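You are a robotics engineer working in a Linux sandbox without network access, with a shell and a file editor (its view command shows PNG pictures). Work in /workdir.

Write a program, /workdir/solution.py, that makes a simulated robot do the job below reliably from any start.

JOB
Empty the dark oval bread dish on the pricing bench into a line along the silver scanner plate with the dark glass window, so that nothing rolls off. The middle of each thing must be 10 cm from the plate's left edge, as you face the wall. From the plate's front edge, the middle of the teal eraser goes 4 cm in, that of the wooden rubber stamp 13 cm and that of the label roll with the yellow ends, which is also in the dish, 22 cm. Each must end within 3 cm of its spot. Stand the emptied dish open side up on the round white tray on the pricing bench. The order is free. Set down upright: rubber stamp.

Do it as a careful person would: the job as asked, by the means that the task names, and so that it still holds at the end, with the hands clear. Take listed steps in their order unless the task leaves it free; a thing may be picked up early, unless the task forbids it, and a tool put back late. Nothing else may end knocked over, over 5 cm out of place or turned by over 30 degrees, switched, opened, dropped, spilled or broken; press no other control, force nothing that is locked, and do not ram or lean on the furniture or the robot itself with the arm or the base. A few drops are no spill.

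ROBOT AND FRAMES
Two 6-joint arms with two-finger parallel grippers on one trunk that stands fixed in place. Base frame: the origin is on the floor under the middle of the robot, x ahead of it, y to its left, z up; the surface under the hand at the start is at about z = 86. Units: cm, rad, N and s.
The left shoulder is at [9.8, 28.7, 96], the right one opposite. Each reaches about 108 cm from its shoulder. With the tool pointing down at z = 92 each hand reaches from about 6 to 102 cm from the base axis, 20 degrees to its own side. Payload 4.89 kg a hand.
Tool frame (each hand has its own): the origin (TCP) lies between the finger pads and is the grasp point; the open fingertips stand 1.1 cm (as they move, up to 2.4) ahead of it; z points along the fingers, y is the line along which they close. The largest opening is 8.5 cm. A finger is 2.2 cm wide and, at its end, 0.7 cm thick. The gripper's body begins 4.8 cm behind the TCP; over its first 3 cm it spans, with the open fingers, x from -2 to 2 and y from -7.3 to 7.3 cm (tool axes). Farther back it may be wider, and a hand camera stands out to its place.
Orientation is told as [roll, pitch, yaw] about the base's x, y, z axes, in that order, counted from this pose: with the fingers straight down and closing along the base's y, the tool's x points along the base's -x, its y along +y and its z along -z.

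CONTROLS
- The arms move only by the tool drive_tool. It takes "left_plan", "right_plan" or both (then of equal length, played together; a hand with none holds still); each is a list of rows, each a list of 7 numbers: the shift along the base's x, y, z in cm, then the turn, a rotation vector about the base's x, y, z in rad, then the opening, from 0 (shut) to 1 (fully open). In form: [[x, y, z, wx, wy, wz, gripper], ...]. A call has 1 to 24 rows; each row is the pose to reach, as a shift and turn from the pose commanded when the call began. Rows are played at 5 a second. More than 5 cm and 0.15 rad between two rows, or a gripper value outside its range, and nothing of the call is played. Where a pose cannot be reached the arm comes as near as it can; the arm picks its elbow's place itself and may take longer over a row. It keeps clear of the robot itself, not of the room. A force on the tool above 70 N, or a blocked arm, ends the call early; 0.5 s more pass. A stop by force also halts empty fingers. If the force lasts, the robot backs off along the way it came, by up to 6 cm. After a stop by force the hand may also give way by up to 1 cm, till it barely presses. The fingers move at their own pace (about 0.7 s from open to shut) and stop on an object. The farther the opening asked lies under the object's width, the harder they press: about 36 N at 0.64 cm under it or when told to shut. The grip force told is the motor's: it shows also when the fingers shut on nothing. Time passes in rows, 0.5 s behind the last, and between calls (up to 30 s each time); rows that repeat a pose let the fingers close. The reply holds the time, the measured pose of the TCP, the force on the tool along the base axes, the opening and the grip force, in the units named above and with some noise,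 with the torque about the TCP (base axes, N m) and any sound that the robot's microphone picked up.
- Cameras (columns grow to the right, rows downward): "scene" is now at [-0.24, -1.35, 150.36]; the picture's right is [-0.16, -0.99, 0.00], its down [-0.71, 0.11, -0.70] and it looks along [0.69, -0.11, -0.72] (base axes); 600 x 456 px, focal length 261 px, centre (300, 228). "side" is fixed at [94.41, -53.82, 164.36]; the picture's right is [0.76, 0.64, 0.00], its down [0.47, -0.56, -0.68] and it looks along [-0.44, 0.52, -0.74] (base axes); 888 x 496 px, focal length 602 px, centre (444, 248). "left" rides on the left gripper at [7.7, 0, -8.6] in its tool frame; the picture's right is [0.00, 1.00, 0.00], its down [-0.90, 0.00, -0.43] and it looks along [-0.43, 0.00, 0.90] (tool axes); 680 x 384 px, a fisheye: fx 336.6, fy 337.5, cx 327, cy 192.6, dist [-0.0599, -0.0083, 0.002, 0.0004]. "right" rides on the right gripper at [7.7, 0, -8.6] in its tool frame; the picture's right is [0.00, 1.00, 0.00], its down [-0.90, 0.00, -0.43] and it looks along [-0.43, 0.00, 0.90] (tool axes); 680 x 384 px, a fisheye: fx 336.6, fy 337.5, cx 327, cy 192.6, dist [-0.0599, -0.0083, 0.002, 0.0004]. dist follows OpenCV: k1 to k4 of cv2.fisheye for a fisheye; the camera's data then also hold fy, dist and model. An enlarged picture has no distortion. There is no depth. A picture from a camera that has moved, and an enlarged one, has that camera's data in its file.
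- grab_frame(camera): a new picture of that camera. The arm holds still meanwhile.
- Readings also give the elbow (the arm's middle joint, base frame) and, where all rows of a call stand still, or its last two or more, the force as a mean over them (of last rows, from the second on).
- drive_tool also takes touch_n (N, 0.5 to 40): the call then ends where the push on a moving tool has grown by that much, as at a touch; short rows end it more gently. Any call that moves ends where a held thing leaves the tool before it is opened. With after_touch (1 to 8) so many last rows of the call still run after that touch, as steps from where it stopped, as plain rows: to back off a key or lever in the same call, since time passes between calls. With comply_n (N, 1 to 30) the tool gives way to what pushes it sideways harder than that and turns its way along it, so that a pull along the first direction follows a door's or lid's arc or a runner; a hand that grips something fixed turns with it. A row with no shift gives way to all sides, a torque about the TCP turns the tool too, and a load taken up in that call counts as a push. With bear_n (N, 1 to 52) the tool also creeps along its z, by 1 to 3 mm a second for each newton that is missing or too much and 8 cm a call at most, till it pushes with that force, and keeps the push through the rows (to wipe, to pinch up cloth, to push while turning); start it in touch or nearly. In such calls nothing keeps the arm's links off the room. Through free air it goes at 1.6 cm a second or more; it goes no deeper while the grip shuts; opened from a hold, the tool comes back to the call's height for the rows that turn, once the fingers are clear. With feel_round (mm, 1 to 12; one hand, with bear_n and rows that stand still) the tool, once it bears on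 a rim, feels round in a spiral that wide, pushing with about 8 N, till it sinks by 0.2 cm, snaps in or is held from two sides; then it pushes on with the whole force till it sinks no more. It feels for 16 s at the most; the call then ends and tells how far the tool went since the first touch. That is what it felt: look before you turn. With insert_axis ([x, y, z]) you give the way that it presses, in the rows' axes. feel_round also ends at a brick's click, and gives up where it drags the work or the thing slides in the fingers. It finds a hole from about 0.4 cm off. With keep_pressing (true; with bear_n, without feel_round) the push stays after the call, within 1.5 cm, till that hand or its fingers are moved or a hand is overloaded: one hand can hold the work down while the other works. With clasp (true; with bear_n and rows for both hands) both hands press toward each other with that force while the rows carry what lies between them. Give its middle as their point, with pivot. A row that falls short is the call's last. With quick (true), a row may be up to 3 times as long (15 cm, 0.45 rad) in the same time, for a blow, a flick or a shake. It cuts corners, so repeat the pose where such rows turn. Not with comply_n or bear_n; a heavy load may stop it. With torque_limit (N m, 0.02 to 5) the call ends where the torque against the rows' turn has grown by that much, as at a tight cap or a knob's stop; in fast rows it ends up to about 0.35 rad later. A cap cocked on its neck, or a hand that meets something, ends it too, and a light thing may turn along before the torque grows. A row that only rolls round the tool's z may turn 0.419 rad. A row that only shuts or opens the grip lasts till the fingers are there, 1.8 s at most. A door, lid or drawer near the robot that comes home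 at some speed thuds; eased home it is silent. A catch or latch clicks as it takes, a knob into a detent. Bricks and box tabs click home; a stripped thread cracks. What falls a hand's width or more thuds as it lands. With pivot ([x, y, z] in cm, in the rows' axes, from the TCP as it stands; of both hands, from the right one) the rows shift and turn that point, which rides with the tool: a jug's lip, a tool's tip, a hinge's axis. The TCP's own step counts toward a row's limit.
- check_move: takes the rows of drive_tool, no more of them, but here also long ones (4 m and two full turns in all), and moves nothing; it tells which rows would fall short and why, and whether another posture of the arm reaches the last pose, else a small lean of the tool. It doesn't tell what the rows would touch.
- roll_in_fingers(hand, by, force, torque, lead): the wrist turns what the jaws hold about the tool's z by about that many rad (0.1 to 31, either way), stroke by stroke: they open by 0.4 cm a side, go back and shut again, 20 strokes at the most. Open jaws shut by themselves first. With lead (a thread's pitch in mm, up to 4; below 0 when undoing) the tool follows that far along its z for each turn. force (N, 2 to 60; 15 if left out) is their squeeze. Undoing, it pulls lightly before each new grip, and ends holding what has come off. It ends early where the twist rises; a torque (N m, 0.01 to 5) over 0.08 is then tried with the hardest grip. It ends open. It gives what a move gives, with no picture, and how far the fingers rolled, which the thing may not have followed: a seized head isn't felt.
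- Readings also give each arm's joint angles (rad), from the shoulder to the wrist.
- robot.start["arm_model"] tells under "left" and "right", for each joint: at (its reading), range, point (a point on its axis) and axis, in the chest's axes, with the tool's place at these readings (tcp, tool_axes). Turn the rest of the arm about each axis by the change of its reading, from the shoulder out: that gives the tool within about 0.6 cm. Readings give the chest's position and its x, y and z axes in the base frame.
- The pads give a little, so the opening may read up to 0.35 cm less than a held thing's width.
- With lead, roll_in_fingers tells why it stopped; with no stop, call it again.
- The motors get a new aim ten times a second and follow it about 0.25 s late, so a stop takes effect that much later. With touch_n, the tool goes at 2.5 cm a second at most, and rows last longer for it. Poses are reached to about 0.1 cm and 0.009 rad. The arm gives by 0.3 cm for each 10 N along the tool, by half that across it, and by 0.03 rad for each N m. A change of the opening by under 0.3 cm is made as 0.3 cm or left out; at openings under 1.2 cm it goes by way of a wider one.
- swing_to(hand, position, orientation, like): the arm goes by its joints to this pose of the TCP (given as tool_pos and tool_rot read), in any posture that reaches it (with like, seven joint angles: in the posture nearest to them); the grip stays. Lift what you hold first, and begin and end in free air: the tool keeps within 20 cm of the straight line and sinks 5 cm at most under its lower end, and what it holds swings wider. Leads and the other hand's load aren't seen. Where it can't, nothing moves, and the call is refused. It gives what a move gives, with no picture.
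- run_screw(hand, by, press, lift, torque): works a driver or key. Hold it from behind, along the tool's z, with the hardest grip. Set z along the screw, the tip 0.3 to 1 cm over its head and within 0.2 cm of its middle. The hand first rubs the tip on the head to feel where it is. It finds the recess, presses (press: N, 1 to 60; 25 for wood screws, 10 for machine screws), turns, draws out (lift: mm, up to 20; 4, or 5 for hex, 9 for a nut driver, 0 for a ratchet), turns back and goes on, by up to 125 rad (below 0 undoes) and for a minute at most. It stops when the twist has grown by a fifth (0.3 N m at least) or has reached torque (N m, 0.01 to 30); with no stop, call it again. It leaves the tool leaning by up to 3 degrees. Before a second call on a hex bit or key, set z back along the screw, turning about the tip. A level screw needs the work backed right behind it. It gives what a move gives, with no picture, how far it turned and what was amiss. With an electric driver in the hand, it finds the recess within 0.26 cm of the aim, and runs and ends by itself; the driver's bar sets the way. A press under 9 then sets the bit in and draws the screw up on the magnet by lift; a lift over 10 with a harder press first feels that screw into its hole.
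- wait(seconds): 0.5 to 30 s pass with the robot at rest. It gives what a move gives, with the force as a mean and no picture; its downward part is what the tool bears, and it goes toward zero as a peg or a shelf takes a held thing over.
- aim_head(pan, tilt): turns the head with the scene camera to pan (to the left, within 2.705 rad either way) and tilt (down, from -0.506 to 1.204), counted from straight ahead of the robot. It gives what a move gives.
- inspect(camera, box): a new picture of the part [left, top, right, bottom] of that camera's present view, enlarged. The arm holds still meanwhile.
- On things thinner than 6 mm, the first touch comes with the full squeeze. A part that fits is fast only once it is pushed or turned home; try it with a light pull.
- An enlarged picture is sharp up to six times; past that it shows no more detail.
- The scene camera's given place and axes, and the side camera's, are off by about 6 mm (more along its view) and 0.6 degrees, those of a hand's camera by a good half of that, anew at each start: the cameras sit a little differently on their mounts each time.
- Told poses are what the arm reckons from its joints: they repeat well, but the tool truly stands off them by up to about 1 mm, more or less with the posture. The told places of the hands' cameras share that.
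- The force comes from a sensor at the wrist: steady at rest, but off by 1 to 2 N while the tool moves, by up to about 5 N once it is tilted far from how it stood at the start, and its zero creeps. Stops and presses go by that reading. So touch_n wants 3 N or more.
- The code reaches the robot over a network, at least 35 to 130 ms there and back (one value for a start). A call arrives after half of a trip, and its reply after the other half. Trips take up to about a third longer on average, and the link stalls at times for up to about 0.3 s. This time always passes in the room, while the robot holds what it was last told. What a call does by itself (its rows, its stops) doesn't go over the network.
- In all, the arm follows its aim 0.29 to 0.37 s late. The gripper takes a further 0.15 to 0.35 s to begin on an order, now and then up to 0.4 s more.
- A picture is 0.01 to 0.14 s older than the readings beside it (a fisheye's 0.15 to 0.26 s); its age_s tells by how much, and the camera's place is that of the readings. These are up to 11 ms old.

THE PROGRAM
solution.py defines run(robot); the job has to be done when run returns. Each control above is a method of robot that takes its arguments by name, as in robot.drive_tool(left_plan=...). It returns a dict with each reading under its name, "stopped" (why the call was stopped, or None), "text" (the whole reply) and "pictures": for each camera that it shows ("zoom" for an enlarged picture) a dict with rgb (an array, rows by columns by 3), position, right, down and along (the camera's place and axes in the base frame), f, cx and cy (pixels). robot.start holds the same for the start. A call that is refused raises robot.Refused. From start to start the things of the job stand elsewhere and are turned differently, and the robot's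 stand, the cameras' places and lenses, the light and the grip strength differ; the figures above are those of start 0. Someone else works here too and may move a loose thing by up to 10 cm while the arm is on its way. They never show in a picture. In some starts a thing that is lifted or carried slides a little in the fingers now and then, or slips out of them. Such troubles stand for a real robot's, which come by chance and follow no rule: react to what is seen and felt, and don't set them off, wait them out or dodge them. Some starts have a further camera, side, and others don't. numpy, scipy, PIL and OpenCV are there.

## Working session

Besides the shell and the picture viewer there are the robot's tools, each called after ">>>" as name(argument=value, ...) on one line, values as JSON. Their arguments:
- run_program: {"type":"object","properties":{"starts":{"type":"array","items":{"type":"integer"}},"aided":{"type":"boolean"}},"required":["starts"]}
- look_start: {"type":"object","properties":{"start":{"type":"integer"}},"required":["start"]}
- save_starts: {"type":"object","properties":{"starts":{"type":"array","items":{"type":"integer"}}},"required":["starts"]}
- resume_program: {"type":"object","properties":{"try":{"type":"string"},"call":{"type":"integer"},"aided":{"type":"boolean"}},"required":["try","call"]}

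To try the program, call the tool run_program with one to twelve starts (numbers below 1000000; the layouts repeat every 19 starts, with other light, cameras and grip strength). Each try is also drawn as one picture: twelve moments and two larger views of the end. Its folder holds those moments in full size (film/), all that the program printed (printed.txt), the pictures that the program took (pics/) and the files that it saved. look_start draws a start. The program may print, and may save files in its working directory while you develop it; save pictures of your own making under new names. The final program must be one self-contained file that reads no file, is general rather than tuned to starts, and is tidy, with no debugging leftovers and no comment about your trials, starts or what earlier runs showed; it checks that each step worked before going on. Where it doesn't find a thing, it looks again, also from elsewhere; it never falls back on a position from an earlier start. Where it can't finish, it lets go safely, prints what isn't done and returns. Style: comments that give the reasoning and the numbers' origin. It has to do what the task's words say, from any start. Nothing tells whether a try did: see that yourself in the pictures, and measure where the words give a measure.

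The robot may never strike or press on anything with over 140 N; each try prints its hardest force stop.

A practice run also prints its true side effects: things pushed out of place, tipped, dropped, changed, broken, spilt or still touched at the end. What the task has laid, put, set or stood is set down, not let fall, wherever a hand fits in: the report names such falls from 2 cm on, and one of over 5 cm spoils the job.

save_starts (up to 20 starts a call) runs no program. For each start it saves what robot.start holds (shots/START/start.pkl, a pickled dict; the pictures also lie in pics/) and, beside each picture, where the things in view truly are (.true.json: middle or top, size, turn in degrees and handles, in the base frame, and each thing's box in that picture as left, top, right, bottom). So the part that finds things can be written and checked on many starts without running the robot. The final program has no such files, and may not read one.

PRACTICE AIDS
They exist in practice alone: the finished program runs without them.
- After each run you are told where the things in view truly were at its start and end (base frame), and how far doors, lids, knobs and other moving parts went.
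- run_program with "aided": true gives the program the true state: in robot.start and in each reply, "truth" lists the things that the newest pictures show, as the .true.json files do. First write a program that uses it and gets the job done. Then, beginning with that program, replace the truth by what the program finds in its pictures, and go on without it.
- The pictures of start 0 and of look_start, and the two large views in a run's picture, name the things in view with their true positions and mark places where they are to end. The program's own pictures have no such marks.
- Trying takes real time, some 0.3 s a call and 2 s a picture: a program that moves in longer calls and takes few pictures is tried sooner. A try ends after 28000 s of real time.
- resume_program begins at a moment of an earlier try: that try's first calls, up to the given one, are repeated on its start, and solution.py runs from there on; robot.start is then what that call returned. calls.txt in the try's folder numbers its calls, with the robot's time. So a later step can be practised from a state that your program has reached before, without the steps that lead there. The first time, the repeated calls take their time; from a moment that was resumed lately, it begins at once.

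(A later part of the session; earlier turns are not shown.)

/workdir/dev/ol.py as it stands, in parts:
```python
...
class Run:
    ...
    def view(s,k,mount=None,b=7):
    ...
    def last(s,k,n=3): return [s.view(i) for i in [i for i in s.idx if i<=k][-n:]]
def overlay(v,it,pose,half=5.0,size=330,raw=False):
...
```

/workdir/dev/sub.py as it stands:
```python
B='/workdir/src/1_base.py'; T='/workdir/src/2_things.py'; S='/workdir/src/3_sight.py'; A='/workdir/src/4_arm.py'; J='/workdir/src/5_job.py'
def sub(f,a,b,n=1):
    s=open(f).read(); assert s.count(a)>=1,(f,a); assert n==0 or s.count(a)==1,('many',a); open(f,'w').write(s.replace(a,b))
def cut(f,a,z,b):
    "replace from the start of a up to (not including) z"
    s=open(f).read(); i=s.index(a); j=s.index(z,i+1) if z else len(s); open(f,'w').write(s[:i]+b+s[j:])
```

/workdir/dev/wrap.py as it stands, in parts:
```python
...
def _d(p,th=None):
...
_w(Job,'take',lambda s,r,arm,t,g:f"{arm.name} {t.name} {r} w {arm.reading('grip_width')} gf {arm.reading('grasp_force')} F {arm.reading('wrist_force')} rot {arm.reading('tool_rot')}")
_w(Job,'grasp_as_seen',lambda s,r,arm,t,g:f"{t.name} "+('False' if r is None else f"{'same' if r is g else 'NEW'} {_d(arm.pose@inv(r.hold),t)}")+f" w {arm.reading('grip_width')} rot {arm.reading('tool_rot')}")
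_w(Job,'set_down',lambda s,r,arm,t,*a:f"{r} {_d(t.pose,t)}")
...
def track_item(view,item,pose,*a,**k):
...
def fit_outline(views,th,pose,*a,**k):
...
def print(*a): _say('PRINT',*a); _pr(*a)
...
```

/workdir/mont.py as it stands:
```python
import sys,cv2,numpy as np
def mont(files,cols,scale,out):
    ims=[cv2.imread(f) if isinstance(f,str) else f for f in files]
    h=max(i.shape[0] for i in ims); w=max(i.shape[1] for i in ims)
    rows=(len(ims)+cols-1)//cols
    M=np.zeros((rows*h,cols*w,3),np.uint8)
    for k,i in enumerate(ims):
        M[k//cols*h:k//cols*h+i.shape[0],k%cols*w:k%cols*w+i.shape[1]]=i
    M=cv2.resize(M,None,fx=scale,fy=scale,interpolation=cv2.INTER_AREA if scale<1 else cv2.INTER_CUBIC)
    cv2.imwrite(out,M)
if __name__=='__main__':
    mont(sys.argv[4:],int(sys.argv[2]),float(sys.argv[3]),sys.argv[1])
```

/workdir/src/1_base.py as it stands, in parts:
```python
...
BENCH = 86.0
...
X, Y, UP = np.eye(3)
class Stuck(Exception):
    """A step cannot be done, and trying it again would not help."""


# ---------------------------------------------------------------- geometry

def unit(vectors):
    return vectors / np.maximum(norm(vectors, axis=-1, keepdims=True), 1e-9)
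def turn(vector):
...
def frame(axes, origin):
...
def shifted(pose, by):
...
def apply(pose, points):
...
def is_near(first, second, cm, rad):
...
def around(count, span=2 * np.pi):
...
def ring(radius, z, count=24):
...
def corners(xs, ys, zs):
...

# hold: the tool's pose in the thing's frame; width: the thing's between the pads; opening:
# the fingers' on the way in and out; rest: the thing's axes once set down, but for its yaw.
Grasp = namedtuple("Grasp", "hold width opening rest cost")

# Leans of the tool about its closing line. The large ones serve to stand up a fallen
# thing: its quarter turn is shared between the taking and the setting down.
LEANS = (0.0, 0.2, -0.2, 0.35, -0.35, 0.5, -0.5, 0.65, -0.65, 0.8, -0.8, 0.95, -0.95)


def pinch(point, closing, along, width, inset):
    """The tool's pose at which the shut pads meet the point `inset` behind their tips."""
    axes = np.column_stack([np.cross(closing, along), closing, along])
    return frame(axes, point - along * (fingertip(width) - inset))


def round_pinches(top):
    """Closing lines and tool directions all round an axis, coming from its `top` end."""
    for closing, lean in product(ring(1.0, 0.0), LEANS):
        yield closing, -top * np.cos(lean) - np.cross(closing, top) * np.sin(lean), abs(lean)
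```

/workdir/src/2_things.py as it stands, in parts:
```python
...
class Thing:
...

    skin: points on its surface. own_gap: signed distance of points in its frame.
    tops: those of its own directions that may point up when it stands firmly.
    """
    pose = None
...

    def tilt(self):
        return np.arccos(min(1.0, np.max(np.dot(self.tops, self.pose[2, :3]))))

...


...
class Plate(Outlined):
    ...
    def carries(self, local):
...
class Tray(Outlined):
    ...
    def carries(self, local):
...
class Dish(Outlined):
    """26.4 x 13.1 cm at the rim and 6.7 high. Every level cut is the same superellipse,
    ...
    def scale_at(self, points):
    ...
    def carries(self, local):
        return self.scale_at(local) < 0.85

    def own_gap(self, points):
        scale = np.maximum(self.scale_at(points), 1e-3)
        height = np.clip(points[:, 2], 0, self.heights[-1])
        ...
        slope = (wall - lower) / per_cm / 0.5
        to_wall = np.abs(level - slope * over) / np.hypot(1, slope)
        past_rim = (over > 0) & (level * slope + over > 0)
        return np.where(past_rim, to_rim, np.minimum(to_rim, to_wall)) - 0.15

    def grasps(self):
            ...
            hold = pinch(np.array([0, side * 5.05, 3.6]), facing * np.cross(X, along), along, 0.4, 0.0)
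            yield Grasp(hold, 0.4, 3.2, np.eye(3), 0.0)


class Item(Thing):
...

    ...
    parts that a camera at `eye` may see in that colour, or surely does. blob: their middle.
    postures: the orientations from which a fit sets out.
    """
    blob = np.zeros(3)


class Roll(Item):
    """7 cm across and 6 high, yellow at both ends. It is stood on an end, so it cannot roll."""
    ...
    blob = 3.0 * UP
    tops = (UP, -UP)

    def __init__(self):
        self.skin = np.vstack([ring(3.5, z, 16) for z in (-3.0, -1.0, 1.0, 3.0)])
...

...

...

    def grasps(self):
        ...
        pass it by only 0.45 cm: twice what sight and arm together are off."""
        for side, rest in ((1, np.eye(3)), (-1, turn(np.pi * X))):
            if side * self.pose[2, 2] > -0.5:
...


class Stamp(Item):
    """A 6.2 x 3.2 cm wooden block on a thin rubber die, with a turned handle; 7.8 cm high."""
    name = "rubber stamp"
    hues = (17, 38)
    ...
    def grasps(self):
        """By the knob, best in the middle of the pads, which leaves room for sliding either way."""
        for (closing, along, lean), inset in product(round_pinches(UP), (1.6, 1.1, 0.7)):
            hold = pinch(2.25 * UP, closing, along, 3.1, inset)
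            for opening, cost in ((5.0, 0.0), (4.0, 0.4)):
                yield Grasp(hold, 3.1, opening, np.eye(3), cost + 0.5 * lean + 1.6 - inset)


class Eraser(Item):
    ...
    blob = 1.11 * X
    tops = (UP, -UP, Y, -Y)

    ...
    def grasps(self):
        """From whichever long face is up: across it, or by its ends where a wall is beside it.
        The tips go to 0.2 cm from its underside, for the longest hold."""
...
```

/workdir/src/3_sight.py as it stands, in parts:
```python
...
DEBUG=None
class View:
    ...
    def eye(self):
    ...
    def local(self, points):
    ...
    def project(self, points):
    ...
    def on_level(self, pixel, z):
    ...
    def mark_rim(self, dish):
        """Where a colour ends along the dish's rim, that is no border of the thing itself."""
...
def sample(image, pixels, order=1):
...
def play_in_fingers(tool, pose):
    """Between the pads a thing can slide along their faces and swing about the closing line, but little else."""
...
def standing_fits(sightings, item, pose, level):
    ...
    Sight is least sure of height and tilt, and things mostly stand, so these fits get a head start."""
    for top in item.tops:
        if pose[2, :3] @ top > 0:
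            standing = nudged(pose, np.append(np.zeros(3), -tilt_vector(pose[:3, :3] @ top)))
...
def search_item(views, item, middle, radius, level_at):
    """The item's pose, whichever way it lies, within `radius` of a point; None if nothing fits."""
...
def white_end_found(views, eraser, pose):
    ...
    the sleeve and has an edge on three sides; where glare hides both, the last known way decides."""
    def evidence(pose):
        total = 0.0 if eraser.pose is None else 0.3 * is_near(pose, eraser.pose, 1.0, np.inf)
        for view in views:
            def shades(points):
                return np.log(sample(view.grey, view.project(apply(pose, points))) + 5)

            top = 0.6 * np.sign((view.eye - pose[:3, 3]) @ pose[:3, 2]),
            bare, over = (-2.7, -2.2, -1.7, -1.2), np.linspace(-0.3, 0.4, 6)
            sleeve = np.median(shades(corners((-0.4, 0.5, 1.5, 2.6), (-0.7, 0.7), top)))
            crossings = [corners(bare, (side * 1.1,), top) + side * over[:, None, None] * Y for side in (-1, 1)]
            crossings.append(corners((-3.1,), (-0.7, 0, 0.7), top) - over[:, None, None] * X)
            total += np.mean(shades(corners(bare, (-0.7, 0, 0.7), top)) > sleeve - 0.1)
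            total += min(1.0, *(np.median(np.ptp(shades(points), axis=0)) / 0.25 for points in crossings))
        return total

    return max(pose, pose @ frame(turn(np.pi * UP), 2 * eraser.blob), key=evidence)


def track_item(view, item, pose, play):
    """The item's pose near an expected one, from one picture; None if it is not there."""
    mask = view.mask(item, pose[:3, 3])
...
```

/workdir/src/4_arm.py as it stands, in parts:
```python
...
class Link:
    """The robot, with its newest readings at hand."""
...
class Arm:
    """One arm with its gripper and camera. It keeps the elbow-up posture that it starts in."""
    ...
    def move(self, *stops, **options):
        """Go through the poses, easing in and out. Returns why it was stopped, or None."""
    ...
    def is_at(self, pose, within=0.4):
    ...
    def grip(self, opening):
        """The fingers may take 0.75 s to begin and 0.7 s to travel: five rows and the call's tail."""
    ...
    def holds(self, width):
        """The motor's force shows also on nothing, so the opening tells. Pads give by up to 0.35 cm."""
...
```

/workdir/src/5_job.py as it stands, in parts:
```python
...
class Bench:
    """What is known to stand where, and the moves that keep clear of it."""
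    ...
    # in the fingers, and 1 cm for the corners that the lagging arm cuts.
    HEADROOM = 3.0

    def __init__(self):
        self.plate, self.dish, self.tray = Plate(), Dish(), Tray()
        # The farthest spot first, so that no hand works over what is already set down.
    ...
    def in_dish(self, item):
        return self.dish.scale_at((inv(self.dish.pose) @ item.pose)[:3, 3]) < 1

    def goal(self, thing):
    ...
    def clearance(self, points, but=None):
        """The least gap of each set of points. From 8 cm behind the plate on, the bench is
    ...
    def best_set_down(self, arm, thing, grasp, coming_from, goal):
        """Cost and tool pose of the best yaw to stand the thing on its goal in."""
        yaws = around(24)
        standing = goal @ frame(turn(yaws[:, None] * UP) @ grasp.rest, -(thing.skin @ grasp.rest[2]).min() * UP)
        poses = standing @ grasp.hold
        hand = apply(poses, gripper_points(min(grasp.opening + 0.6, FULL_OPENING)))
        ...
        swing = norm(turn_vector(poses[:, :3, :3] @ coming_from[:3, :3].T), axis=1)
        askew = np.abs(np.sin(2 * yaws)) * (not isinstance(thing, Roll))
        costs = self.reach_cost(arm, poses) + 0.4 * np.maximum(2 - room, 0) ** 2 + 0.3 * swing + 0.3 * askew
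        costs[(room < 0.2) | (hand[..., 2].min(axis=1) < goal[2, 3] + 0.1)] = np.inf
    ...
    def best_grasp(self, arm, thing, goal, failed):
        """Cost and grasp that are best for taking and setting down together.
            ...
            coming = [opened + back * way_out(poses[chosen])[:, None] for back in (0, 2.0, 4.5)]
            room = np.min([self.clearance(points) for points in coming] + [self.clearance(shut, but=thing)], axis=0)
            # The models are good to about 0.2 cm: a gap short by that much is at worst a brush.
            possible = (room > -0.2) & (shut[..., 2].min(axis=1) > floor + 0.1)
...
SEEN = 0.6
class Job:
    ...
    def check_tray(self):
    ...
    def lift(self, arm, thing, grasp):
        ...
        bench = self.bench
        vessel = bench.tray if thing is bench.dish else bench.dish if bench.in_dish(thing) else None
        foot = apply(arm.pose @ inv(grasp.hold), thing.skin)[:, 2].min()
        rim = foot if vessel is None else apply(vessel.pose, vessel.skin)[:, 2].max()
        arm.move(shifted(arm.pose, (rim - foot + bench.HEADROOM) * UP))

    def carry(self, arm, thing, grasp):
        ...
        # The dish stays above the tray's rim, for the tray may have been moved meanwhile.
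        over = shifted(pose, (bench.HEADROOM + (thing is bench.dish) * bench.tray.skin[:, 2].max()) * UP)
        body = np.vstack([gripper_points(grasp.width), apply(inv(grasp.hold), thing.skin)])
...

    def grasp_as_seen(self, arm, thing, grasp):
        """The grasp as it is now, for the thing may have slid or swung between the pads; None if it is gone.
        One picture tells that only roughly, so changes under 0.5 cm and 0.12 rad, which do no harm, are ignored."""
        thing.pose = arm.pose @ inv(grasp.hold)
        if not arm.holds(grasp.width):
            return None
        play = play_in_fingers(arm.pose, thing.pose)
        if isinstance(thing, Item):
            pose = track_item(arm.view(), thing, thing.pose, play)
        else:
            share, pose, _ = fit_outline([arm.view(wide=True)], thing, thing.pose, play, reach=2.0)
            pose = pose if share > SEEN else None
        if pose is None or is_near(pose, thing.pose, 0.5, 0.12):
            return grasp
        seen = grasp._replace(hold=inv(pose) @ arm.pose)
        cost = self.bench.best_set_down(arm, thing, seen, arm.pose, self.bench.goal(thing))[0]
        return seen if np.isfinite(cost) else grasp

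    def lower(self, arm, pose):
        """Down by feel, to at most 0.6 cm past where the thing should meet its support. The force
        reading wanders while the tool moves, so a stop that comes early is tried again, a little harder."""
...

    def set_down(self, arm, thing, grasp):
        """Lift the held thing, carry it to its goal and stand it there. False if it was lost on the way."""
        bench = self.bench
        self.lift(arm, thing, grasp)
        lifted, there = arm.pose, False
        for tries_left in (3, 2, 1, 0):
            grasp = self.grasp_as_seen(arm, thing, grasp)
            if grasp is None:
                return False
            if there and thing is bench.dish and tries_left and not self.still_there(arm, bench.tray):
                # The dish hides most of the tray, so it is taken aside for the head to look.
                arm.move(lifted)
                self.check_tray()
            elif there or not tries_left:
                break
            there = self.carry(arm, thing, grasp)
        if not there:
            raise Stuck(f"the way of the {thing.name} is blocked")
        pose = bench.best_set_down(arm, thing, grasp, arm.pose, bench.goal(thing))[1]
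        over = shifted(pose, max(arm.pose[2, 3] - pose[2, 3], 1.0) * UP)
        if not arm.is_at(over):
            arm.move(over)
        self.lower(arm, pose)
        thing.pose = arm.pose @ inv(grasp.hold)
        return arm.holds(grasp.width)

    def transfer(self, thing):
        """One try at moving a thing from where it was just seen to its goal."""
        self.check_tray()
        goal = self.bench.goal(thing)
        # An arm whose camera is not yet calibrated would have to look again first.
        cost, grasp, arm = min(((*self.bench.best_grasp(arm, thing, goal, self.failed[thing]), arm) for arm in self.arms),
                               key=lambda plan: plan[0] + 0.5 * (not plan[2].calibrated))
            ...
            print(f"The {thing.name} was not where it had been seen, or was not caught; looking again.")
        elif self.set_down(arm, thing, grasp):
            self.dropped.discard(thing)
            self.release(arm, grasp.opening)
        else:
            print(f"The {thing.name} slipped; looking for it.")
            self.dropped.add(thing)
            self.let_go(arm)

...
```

```bash
cd /workdir && grep -E '#(16[4-9]|17[0-9]|18[0-8])\]' runs/011_start4/log.txt | sed 's/the force on the tool changed.*now li//; s/  */ /g' | cut -c1-210; cat > dev/t4.py <<'EOF'
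import ol
from ol import *
ims=[]; Rl=Roll(); D=Dish()
R=Run('11_4')
for k in (48,50):
    v=R.view(k); ims.append(overlay(v,Rl,v.e['track'][1],7,420))
v=R.view(188); ims.append(cv2.resize(v.rgb[...,::-1],(420,420)))
mont(ims,3,1,'v/a.png')
EOF
python3 dev/t4.py
```

```text
[ 314.6 #164] outline bread dish 0.95 [48.89 22.06 86. ] yaw 91 tilt 0 ERR [ 0.09 0.06 -0. ] (true yaw -89.0 tilt 0)
[ 314.6 #164] still_there bread dish True (0.1s)
[ 319.6 #165] drive left 5.0 [42.66, 21.89, 91.77] F [0.3, 1.3, 0.4] w 3.17 
[ 322.0 #166] take left bread dish True w 0.41 gf 41.5 F [1.2, 1.6, 1.4] rot [0.459, 0.003, -1.553] (0.1s)
[ 323.6 #167] TRUE bread dish [48.6, 22.0, 89.4] -> [47.6, 21.8, 89.4] -89.0 0
[ 323.6 #167] drive left None stopped in row 6 (left hand): the held thing left the tool; the commanded pose is now the measured one [42.63, 21.89, 98.0] F [0.7, 1.6, -0.3] w 0.0 
[ 323.6 #167] grasp_as_seen bread dish False w 0.0 rot [0.458, 0.004, -1.554] (0.0s)
[ 323.6 #167] set_down False [48.75 22.02 92.2 ] yaw 91 tilt 0 ERR [1.16 0.2 6.2 ] (true yaw -89.0 tilt 0) (0.0s)
[ 323.6 #167] PRINT The bread dish slipped; looking for it.
[ 335.3 #174] measure_outline True left 3 bread dish [47.57 21.79 86. ] yaw 91 tilt 0 ERR [-0.03 -0.01 0. ] (true yaw -89.0 tilt 0) mount [ 0.01 -0.12 -0.36] share 0.95/4 (0.8s)
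[ 346.7 #180] measure_outline True left 3 round tray [ 47.48 -12.92 86. ] yaw -0 tilt 0 ERR [-0.02 -0.02] (true yaw 151.0 tilt 0) mount [ 0.01 -0.12 -0.36] share 1.00/4 (0.2s)
[ 346.7 #181] best_grasp left bread dish cost 0.42 own 0.00 open 3.2 rpy [ 0.46 0. -1.55] at [0. 6.13 5.79] (0.0s)
[ 346.7 #181] best_grasp right bread dish cost 0.39 own 0.00 open 3.2 rpy [-0.46 -0. 1.59] at [0. 6.13 5.79] (0.0s)
[ 350.4 #184] outline bread dish 0.95 [47.69 21.87 86. ] yaw 91 tilt 0 ERR [0.09 0.07 0. ] (true yaw -89.0 tilt 0)
[ 350.4 #184] still_there bread dish True (0.1s)
[ 355.4 #185] drive left 5.0 [41.44, 21.59, 91.84] F [0.7, 1.2, 0.5] w 3.19 
[ 357.8 #186] take left bread dish True w 0.41 gf 41.0 F [1.4, 0.6, 2.5] rot [0.461, 0.002, -1.55] (0.1s)
[ 359.7 #187] TRUE bread dish [47.4, 21.8, 89.4] -> [47.7, 21.9, 91.4] -89.0 14
[ 359.7 #188] outline bread dish 0.30 [47.5 19.98 93.2 ] yaw 86 tilt 13 ERR [-0.35 -1.18 5.12] (true yaw -89.0 tilt 14)
[ 359.7 #188] grasp_as_seen bread dish same [47.51 21.77 92.09] yaw 91 tilt 0 ERR [-0.17 -0.14 4.09] (true yaw -89.0 tilt 14) w 0.31 rot [0.457, 0.002, -1.55] (0.1s)
```

View /workdir/v/a.png

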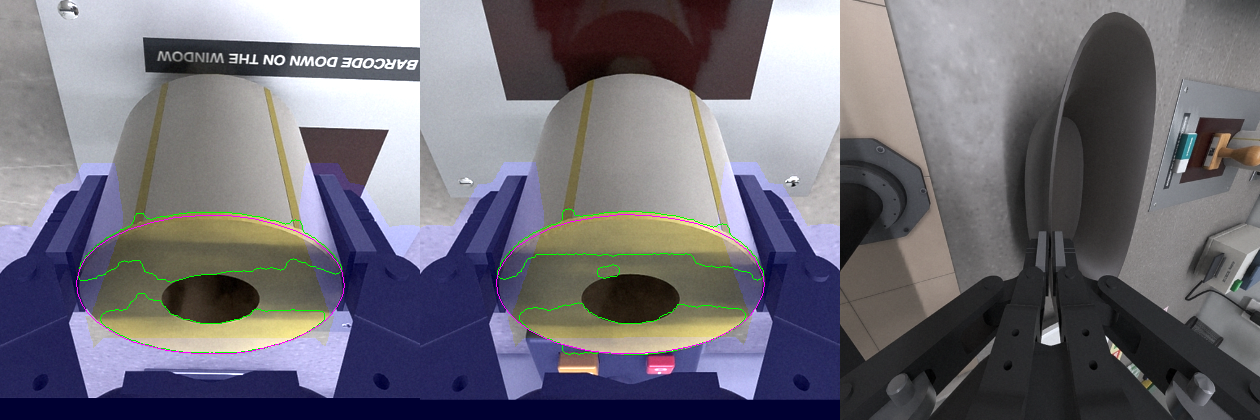

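```bash
cd /workdir && python3 - <<'EOF'
import sys; sys.path.insert(0,'dev')
from sub import *
sub(T,'''        return self.scale_at(local) < 0.85

    def own_gap(self, points):
''','''        return self.scale_at(local) < np.interp(local[2], self.heights, self.scales)

    def own_gap(self, points):
        """Hands come from above, so the room under the flared wall counts as solid."""
''')
sub(T,'''        to_wall = np.abs(level - slope * over) / np.hypot(1, slope)
        past_rim = (over > 0) & (level * slope + over > 0)
        return np.where(past_rim, to_rim, np.minimum(to_rim, to_wall)) - 0.15
''','''        to_wall = (slope * over - level) / np.hypot(1, slope)
        past_rim = (over > 0) & (level * slope + over > 0)
        return np.maximum(np.where(past_rim, to_rim, to_wall) - 0.15, (scale - 1) / per_cm)
''')
sub(J,'return self.dish.scale_at((inv(self.dish.pose) @ item.pose)[:3, 3]) < 1','return self.dish.carries((inv(self.dish.pose) @ item.pose)[:3, 3])')
sub(J,'''            room = np.min([self.clearance(points) for points in coming] + [self.clearance(shut, but=thing)], axis=0)
''','''            # Open fingers must pass an item too; only the dish's wall has one reach under it.
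            room = np.min([self.clearance(points, but=None if isinstance(thing, Item) else thing) for points in coming]
                          + [self.clearance(shut, but=thing)], axis=0)
''')
cut(B,'# hold: the tool','def pinch(','''# hold: the tool's pose in the thing's frame; width: the thing's between the pads; opening:
# the fingers' on the way in and out; up: the thing's own direction that is up once it is set down.
Grasp = namedtuple("Grasp", "hold width opening up cost")

# Leans of the tool about its closing line. The large ones serve to stand up a fallen
# thing: its quarter turn is shared between the taking and the setting down.
LEANS = (0.0, 0.2, -0.2, 0.35, -0.35, 0.5, -0.5, 0.65, -0.65, 0.8, -0.8, 0.95, -0.95)
# Where there is no room for that, it is taken from its side and first laid down in the open.
# That costs as much as a very poor direct grasp.
SIDE_LEANS = (1.25, -1.25, 1.57, -1.57, 1.9, -1.9)
DETOUR = 5.0


''')
sub(B,'def round_pinches(top):','def round_pinches(top, leans=LEANS):')
sub(B,'product(ring(1.0, 0.0), LEANS)','product(ring(1.0, 0.0), leans)')
sub(T,'Grasp(hold, 0.4, 3.2, np.eye(3), 0.0)','Grasp(hold, 0.4, 3.2, UP, 0.0)')
sub(T,'''    tops: those of its own directions that may point up when it stands firmly.
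''','''    tops: those of its own directions that may point up when it stands as it should.
''')
sub(T,'''    postures: the orientations from which a fit sets out.
    """
    blob = np.zeros(3)
''','''    postures: the orientations from which a fit sets out. sides: what points up once it has fallen over.
    """
    blob = np.zeros(3)
    sides = (Y, -Y)

    def has_fallen(self):
        return self.tilt() > 0.7
''')
sub(T,'''    tops = (UP, -UP)
''','''    tops = (UP, -UP)
    sides = (X, -X, Y, -Y)
''')
sub(T,'tops = (UP, -UP, Y, -Y)','tops = (UP, -UP)')
cut(T,'        for side, rest in ((1, np.eye(3))','\n\nclass Stamp','''        for top in self.tops:
            if self.pose[2, :3] @ top > -0.5:
                for (closing, along, lean), depth in product(round_pinches(top), (0.6, 0.9, 1.3, 2.0, 2.8)):
                    hold = pinch((3.0 - depth) * top, closing, along, 7.0, 1.1)
                    yield Grasp(hold, 7.0, 7.9, top, 0.5 * lean + 0.8 * max(0, 2.0 - depth))
        if self.has_fallen():
            for closing, along, lean in round_pinches(UP, SIDE_LEANS):
                yield Grasp(pinch(0 * UP, closing, along, 7.0, 0.7), 7.0, 7.9, unit(along * (-1, -1, 0)),
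                            DETOUR + abs(np.cos(lean)))
''')
sub(T,'''room for sliding either way."""''','''room for sliding either way.
        Fallen, it may also be taken by the neck, which is nearer to its balance."""''')
sub(T,'''opening, np.eye(3), cost + 0.5 * lean + 1.6 - inset)
''','''opening, UP, cost + 0.5 * lean + 1.6 - inset)
        if self.has_fallen():
            for (closing, along, lean), (height, width), spare in product(
                    round_pinches(UP, SIDE_LEANS), ((-0.8, 1.8), (2.25, 3.1)), (0.9, 0.45)):
                yield Grasp(pinch(height * UP, closing, along, width, 1.0), width, width + 2 * spare,
                            np.copysign(1, -along[1]) * Y, DETOUR + 2 - abs(along[1]) - spare + 0.2 * height)
''')
cut(T,'''        """From whichever long face is up''',None,'''        """From whichever long face is up: across it, or by its ends where a wall is beside it. The tips go
        to 0.2 cm from its underside, for the longest hold. From its narrow side it is turned flat by the ends."""
        upper = 1 + np.argmax(np.abs(self.pose[2, 1:3]))
        top = np.eye(3)[upper] * np.sign(self.pose[2, upper])
        for (axis, cost), sign, lean, spare, raised in product(
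                ((3 - upper, 0.0), (0, 0.8)), (-1, 1), LEANS, (0.9, 0.4), (0.2, 0.5)):
            closing, width = sign * np.eye(3)[axis], 2 * self.half[axis]
            tips = top * (raised + 1.1 * abs(np.sin(lean)) - self.half[upper])
            yield Grasp(pinch(tips, closing, turn(lean * closing) @ -top, width, 0.0), width, width + 2 * spare, top,
                        cost + 2 * abs(lean) + 0.5 - spare + 2 * raised + DETOUR * (upper == 1))
        if upper == 1:
            for face, sign in product(self.tops, (-1, 1)):
                yield Grasp(pinch(0.4 * face, sign * X, -unit(top + face), 6.2, 0.0), 6.2, 8.0, face, 1.0)
''')
sub(S,'''    for top in item.tops:
        if pose[2, :3] @ top > 0:''','''    for top in item.tops + item.sides:
        if pose[2, :3] @ top > 0.3:''')
cut(J,'''        """Cost and tool pose of the best yaw''','        poses = standing @','''        """Cost and tool pose of the best yaw to set the thing on its goal in."""
        yaws = around(24)
        upright = abs(grasp.up[2]) > 0.5
        ahead = X if upright else UP
        axes = turn(yaws[:, None] * UP) @ [ahead, np.cross(grasp.up, ahead), grasp.up]
        standing = goal @ frame(axes, -np.min(thing.skin @ grasp.up) * UP)
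''')
sub(J,'''        askew = np.abs(np.sin(2 * yaws)) * (not isinstance(thing, Roll))
''','''        # Square to the plate looks tidy. A thing that is only laid down gets its top to the front
        # right, from where a hand can lean in to stand it up without passing over the line.
        askew = np.abs(np.sin(2 * yaws)) * (not isinstance(thing, Roll)) if upright else 8 - 8 * np.cos(yaws + 2.1)
''')
# dish carry
sub(J,'''    HEADROOM = 3.0
''','''    HEADROOM = 3.0
    # The dish needs this much more: its wall can slide the pads' whole length and still be held.
    DROOP = 2.5
''')
sub(J,'''        vessel = bench.tray if thing is bench.dish else bench.dish if bench.in_dish(thing) else None
        foot = apply(arm.pose @ inv(grasp.hold), thing.skin)[:, 2].min()
        rim = foot if vessel is None else apply(vessel.pose, vessel.skin)[:, 2].max()
''','''        rim = foot = apply(arm.pose @ inv(grasp.hold), thing.skin)[:, 2].min()
        if thing is bench.dish:
            rim = bench.tray.top() + bench.DROOP
        elif bench.in_dish(thing):
            rim = bench.dish.top()
''')
sub(T,'''    def tilt(self):
        return np.arccos(min(1.0, np.max''','''    def top(self):
        return apply(self.pose, self.skin)[:, 2].max()

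    def tilt(self):
        return np.arccos(min(1.0, np.max''')
sub(J,'(thing is bench.dish) * bench.tray.skin[:, 2].max()) * UP)','(thing is bench.dish) * (bench.tray.top() - BENCH + bench.DROOP)) * UP)')
sub(J,'''        if pose is None or is_near(pose, thing.pose, 0.5, 0.12):
''','''        self.dangling = thing is self.bench.dish and (pose is None or not is_near(pose, thing.pose, 2.0, 0.2))
        if pose is None or is_near(pose, thing.pose, 0.5, 0.12):
''')
EOF
grep -n "def set_down" -A62 src/5_job.py | head -5 >/dev/null; python3 - <<'EOF'
import sys; sys.path.insert(0,'/workdir/dev')
from sub import *
cut(J,'    def grasp_as_seen(','    def lower(','''    def grasp_as_seen(self, arm, thing, grasp):
        """The grasp as it is now, for the thing may have slid or swung between the pads, and whether it
        was seen to sit well. One picture tells this only roughly, so changes under 0.5 cm and 0.12 rad,
        which do no harm, are ignored."""
        thing.pose = arm.pose @ inv(grasp.hold)
        if not arm.holds(grasp.width):
            raise Slipped
        play = play_in_fingers(arm.pose, thing.pose)
        if isinstance(thing, Item):
            pose = track_item(arm.view(), thing, thing.pose, play)
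        else:
            share, pose, _ = fit_outline([arm.view(wide=True)], thing, thing.pose, play, reach=2.0)
            pose = pose if share > SEEN else None
        if pose is None or is_near(pose, thing.pose, 0.5, 0.12):
            return grasp, pose is not None
        seen = grasp._replace(hold=inv(pose) @ arm.pose)
        cost = self.bench.best_set_down(arm, thing, seen, arm.pose, self.bench.goal(thing))[0]
        return seen if np.isfinite(cost) else grasp, is_near(pose, thing.pose, 2.0, 0.2)

''')
cut(J,'    def set_down(','    def transfer(','''    def set_down(self, arm, thing, grasp):
        """Lift the held thing, carry it to its goal and stand it there."""
        bench, taken = self.bench, arm.pose
        self.lift(arm, thing, grasp)
        lifted = arm.pose
        grasp, sits_well = self.grasp_as_seen(arm, thing, grasp)
        if thing is bench.dish and not sits_well and len(self.failed[thing]) < 3:
            print("The dish hangs by its very rim; putting it back for a new grip.")
            self.failed[thing].append(taken[:3, :3])
            pose = taken
        else:
            for tries_left in (2, 1, 0):
                there = self.carry(arm, thing, grasp)
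                grasp, _ = self.grasp_as_seen(arm, thing, grasp)
                if there and (thing is not bench.dish or not tries_left or self.still_there(arm, bench.tray)):
                    break
                if there:
                    # The dish hides most of the tray, so it is taken aside for the head to look.
                    arm.move(lifted)
                    self.check_tray()
            else:
                raise Stuck(f"the way of the {thing.name} is blocked")
            pose = bench.best_set_down(arm, thing, grasp, arm.pose, bench.goal(thing))[1]
            over = shifted(pose, max(arm.pose[2, 3] - pose[2, 3], 1.0) * UP)
            if not arm.is_at(over):
                arm.move(over)
        self.lower(arm, pose)
        thing.pose = arm.pose @ inv(grasp.hold)
        if not arm.holds(grasp.width):
            raise Slipped

''')
sub(J,'''        elif self.set_down(arm, thing, grasp):
            self.dropped.discard(thing)
            self.release(arm, grasp.opening)
        else:
''','''            return
        try:
            self.set_down(arm, thing, grasp)
            self.dropped.discard(thing)
            self.release(arm, grasp.opening)
        except Slipped:
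''')
sub(B,'''would not help."""
''','''would not help."""


class Slipped(Exception):
    """The held thing has left the fingers."""
''')
W='/workdir/dev/wrap.py'
sub(W,"""('False' if r is None else f"{'same' if r is g else 'NEW'} {_d(arm.pose@inv(r.hold),t)}")""","""f"{'same' if r[0] is g else 'NEW'} {int(r[1])} {_d(arm.pose@inv(r[0].hold),t)}\"""")
cut(S,'''    def evidence(pose):''','    return max(pose, pose @','''    def evidence(pose):
        total = 0.0 if eraser.pose is None else 0.3 * is_near(pose, eraser.pose, 1.0, np.inf)
        for view in views:
            toward = unit(view.eye - pose[:3, 3]) @ pose[:3, :3]
            axis = 1 + np.argmax(np.abs(toward[1:]))
            normal, wide = np.eye(3)[axis] * np.sign(toward[axis]), eraser.half[3 - axis]
            face = pose @ frame(np.column_stack([X, np.cross(normal, X), normal]), normal * eraser.half)

            def shades(xs, ys):
                grey = sample(view.grey, view.project(apply(face, corners(xs, ys, (0,)))))
                return np.log(grey + 5).reshape(len(xs), len(ys))

            bare, inner, over = (-2.7, -2.2, -1.7, -1.2), (-0.6 * wide, 0.6 * wide), np.linspace(-0.3, 0.4, 6)
            crossings = shades(bare, wide + over), shades(bare, -wide - over), shades(-3.1 - over, inner).T
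            total += np.mean(shades(bare, inner) > np.median(shades((-0.4, 0.5, 1.5, 2.6), inner)) + 0.1)
            total += min(1.0, *(np.median(np.ptp(crossing, axis=1)) / 0.25 for crossing in crossings))
        if DEBUG is not None: DEBUG.append(total)
        return total

''')
EOF
cd /workdir; cat > dev/t3.py <<'EOF'
# re-run item search on all surveys of runs; print only the bad ones
import ol
from ol import *
def surveys(R):
    return [int(l.split('#')[1].split(']')[0]) for l in open(R.dir+'/log.txt') if '] look_for_items' in l]
def bench_of(v):
    b=Bench(); t=v.true; d=t['bread dish']
    b.dish.pose=frame(turn(np.radians(d['yaw'])*UP),np.array(d['centre'])-3.4*UP); b.plate.pose=frame(np.eye(3),np.array(t['scanner plate']['top'])-.2*UP); b.tray.pose=frame(np.eye(3),np.array(t['round tray']['centre'])-1.6*UP)
    return b
def one(n):
    R=Run(n); errs={}; out=[]; mg=[]
    for k in surveys(R):
        vs=R.last(k); mid=np.mean([v.on_level(v.centre,BENCH+3) for v in vs],0); b=bench_of(vs[-1])
        for v in vs: v.mark_rim(b.dish)
        for it in b.items:
            ol.DEBUG=[]
            t=vs[-1].true[it.name]; c=np.array(t['centre']); it.pose=p=search_item(vs,it,mid,17,b.level)
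            if p is None:
                if norm((c-mid)[:2])<13: out.append(f"{n} #{k} {it.name} MISSED {norm((c-mid)[:2]):.1f}")
                continue
            if ol.DEBUG: mg.append(abs(ol.DEBUG[0]-ol.DEBUG[1]))
            e=p[:3,3]-c; dt=min(np.degrees(it.tilt()),180-np.degrees(it.tilt()))-min(t['tilt'],180-t['tilt']); errs.setdefault(it.name,[]).append(norm(e))
            if norm(e)>.4 or abs(dt)>6: out.append(f"{n} #{k} {it.name} {e} {np.degrees(it.tilt()):.0f} {t['tilt']} off {norm((c-mid)[:2]):.1f}")
    return '\n'.join(out+[f"{n} median err {np.array([np.median(v) for v in errs.values()])} white margin {min(mg):.1f}"])
if __name__=='__main__':
    from multiprocessing import Pool
    names=[f"{int(d.split('/')[-1][:3])}_{d.split('start')[1]}" for n in sys.argv[1:] for d in sorted(glob.glob(f"/workdir/runs/{int(n.split('_')[0]):03d}_start"+(n.split('_')[1] if '_' in n else '*')))]
    with Pool(2) as P:
        for r in P.imap(one,names): print(r)
EOF
export OMP_NUM_THREADS=1 OPENBLAS_NUM_THREADS=1; time python3 dev/t3.py 7 11 10
```

```text
7_1 median err [0.1  0.08 0.08] white margin 1.9
11_4 median err [0.04 0.06 0.11] white margin 2.1
11_5 median err [0.07 0.06 0.12] white margin 2.1
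11_6 median err [0.07 0.13 0.11] white margin 0.9
11_7 #81 eraser MISSED 10.6
11_7 #87 eraser MISSED 3.3
11_7 median err [0.04 0.12 0.06] white margin 1.0
11_8 #101 eraser [-0.19 -0.14 -0.1 ] 0 8 off 6.4
11_8 median err [0.15 0.15 0.18] white margin 2.3
10_13 median err [0.03 0.07 0.05] white margin 1.8
10_14 median err [0.1  0.09 0.07] white margin 2.6
10_15 median err [0.14 0.05 0.04] white margin 2.8
10_16 median err [0.07 0.07 0.07] white margin 1.8
10_17 median err [0.04 0.11 0.11] white margin 2.1
10_18 median err [0.05 0.09 0.05] white margin 2.3
10_2 median err [0.03 0.08 0.12] white margin 2.6
10_3 median err [0.09 0.12 0.09] white margin 2.5
real	1m33.909s
user	3m0.873s
sys	0m1.179s
```

```bash
cd /workdir && cat > dev/t5.py <<'EOF'
from ol import *
from types import SimpleNamespace as NS
from collections import Counter
link=Link(NS(start=pickle.load(open('shots/1/start.pkl','rb')))); arms=[Arm(link,'left'),Arm(link,'right')]
def lying(it,up,yw,xy,level):
    ahead=UP if abs(up[2])<.5 else X
    return frame(turn(yw*UP)@np.array([ahead,np.cross(up,ahead),up]),[*xy,level-np.min(it.skin@up)])
def plan(b,it): return min(((*b.best_grasp(a,it,b.goal(it),[]),a) for a in arms),key=lambda p:p[0])
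def case(a):
    k,where,seed=a; rng=np.random.default_rng(seed); b=Bench(); px,py=rng.choice([76,81,86]),rng.choice([15,20,25])
    b.plate.pose=frame(np.eye(3),[px,py,86]); b.dish.pose=frame(turn(np.pi/2*UP),[px-32,py-3,86]); b.tray.pose=frame(np.eye(3),[48,-25,86])
    for o in b.items[:k]: o.pose=lying(o,UP,np.pi/2,b.goal(o)[:2,3],86.2)
    it=b.items[k]
    for _ in range(3000):
        xy=b.dish.pose[:2,3]+rng.uniform(-1,1,2)*(3,7) if where=='dish' else np.array([px,py])+rng.uniform((-22,-8),(10,8))
        it.pose=None; p=lying(it,Y*rng.choice([-1,1]),rng.uniform(-3.14,3.14),xy,86.4 if where=='dish' else 86.2)
        if b.clearance(apply(p,it.skin))>-.05 and all(norm(o.pose[:2,3]-xy)>5 for o in b.items[:k]): break
    it.pose=p; hist=[]
    for _ in range(3):
        c,g,arm=plan(b,it)
        if g is None: hist.append('NONE'); break
        if abs(g.up[2])>.5: hist.append('direct'); break
        hist.append('relay'); it.pose=b.best_set_down(arm,it,g,it.pose@g.hold,b.goal(it))[1]@inv(g.hold)
    return it.name,where,'>'.join(hist),c,(px,p[:2,3]-(px,py),round(np.degrees(np.arctan2(p[1,2],p[0,2]))))
if __name__=='__main__':
    from multiprocessing import Pool
    with Pool(2) as P: res=P.map(case,[(k,w,s) for k in range(3) for w in('dish','out') for s in range(40)],4)
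    for key,n in sorted(Counter(r[:3] for r in res).items()): print(key,n,np.round(max(r[3] for r in res if r[:3]==key),1))
    for r in [r for r in res if 'NONE' in r[2]][:14]: print(r[:3],r[4])
EOF
export OMP_NUM_THREADS=1 OPENBLAS_NUM_THREADS=1; time python3 dev/t5.py
```

```text
('eraser', 'dish', 'direct') 2 5.0
('eraser', 'dish', 'relay>direct') 38 2.8
('eraser', 'out', 'direct') 35 6.3
('eraser', 'out', 'relay>direct') 5 2.6
('label roll', 'dish', 'NONE') 17 inf
('label roll', 'dish', 'direct') 23 4.1
('label roll', 'out', 'direct') 40 2.4
('rubber stamp', 'dish', 'relay>direct') 40 3.1
('rubber stamp', 'out', 'NONE') 1 inf
('rubber stamp', 'out', 'direct') 29 5.5
('rubber stamp', 'out', 'relay>direct') 10 4.6
('label roll', 'dish', 'NONE') (np.int64(81), array([-31.74,  -7.25]), -92)
('label roll', 'dish', 'NONE') (np.int64(86), array([-32.42,  -1.78]), 86)
('label roll', 'dish', 'NONE') (np.int64(86), array([-31.88,  -2.31]), -111)
('label roll', 'dish', 'NONE') (np.int64(81), array([-32.28,  -3.45]), -87)
('label roll', 'dish', 'NONE') (np.int64(86), array([-32.01,  -6.52]), 100)
('label roll', 'dish', 'NONE') (np.int64(86), array([-32.83,  -1.77]), -90)
('label roll', 'dish', 'NONE') (np.int64(81), array([-32.54,  -1.41]), 77)
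('label roll', 'dish', 'NONE') (np.int64(86), array([-32.32,  -5.75]), -92)
('label roll', 'dish', 'NONE') (np.int64(86), array([-32.14,  -5.39]), -102)
('label roll', 'dish', 'NONE') (np.int64(76), array([-31.53,  -2.75]), 109)
('label roll', 'dish', 'NONE') (np.int64(81), array([-32.36,  -4.  ]), -74)
('label roll', 'dish', 'NONE') (np.int64(81), array([-31.75,  -1.64]), -80)
('label roll', 'dish', 'NONE') (np.int64(86), array([-31.95,  -6.06]), -102)
('label roll', 'dish', 'NONE') (np.int64(76), array([-31.59,  -2.74]), -99)
real	0m43.636s
user	1m24.390s
sys	0m1.724s
```

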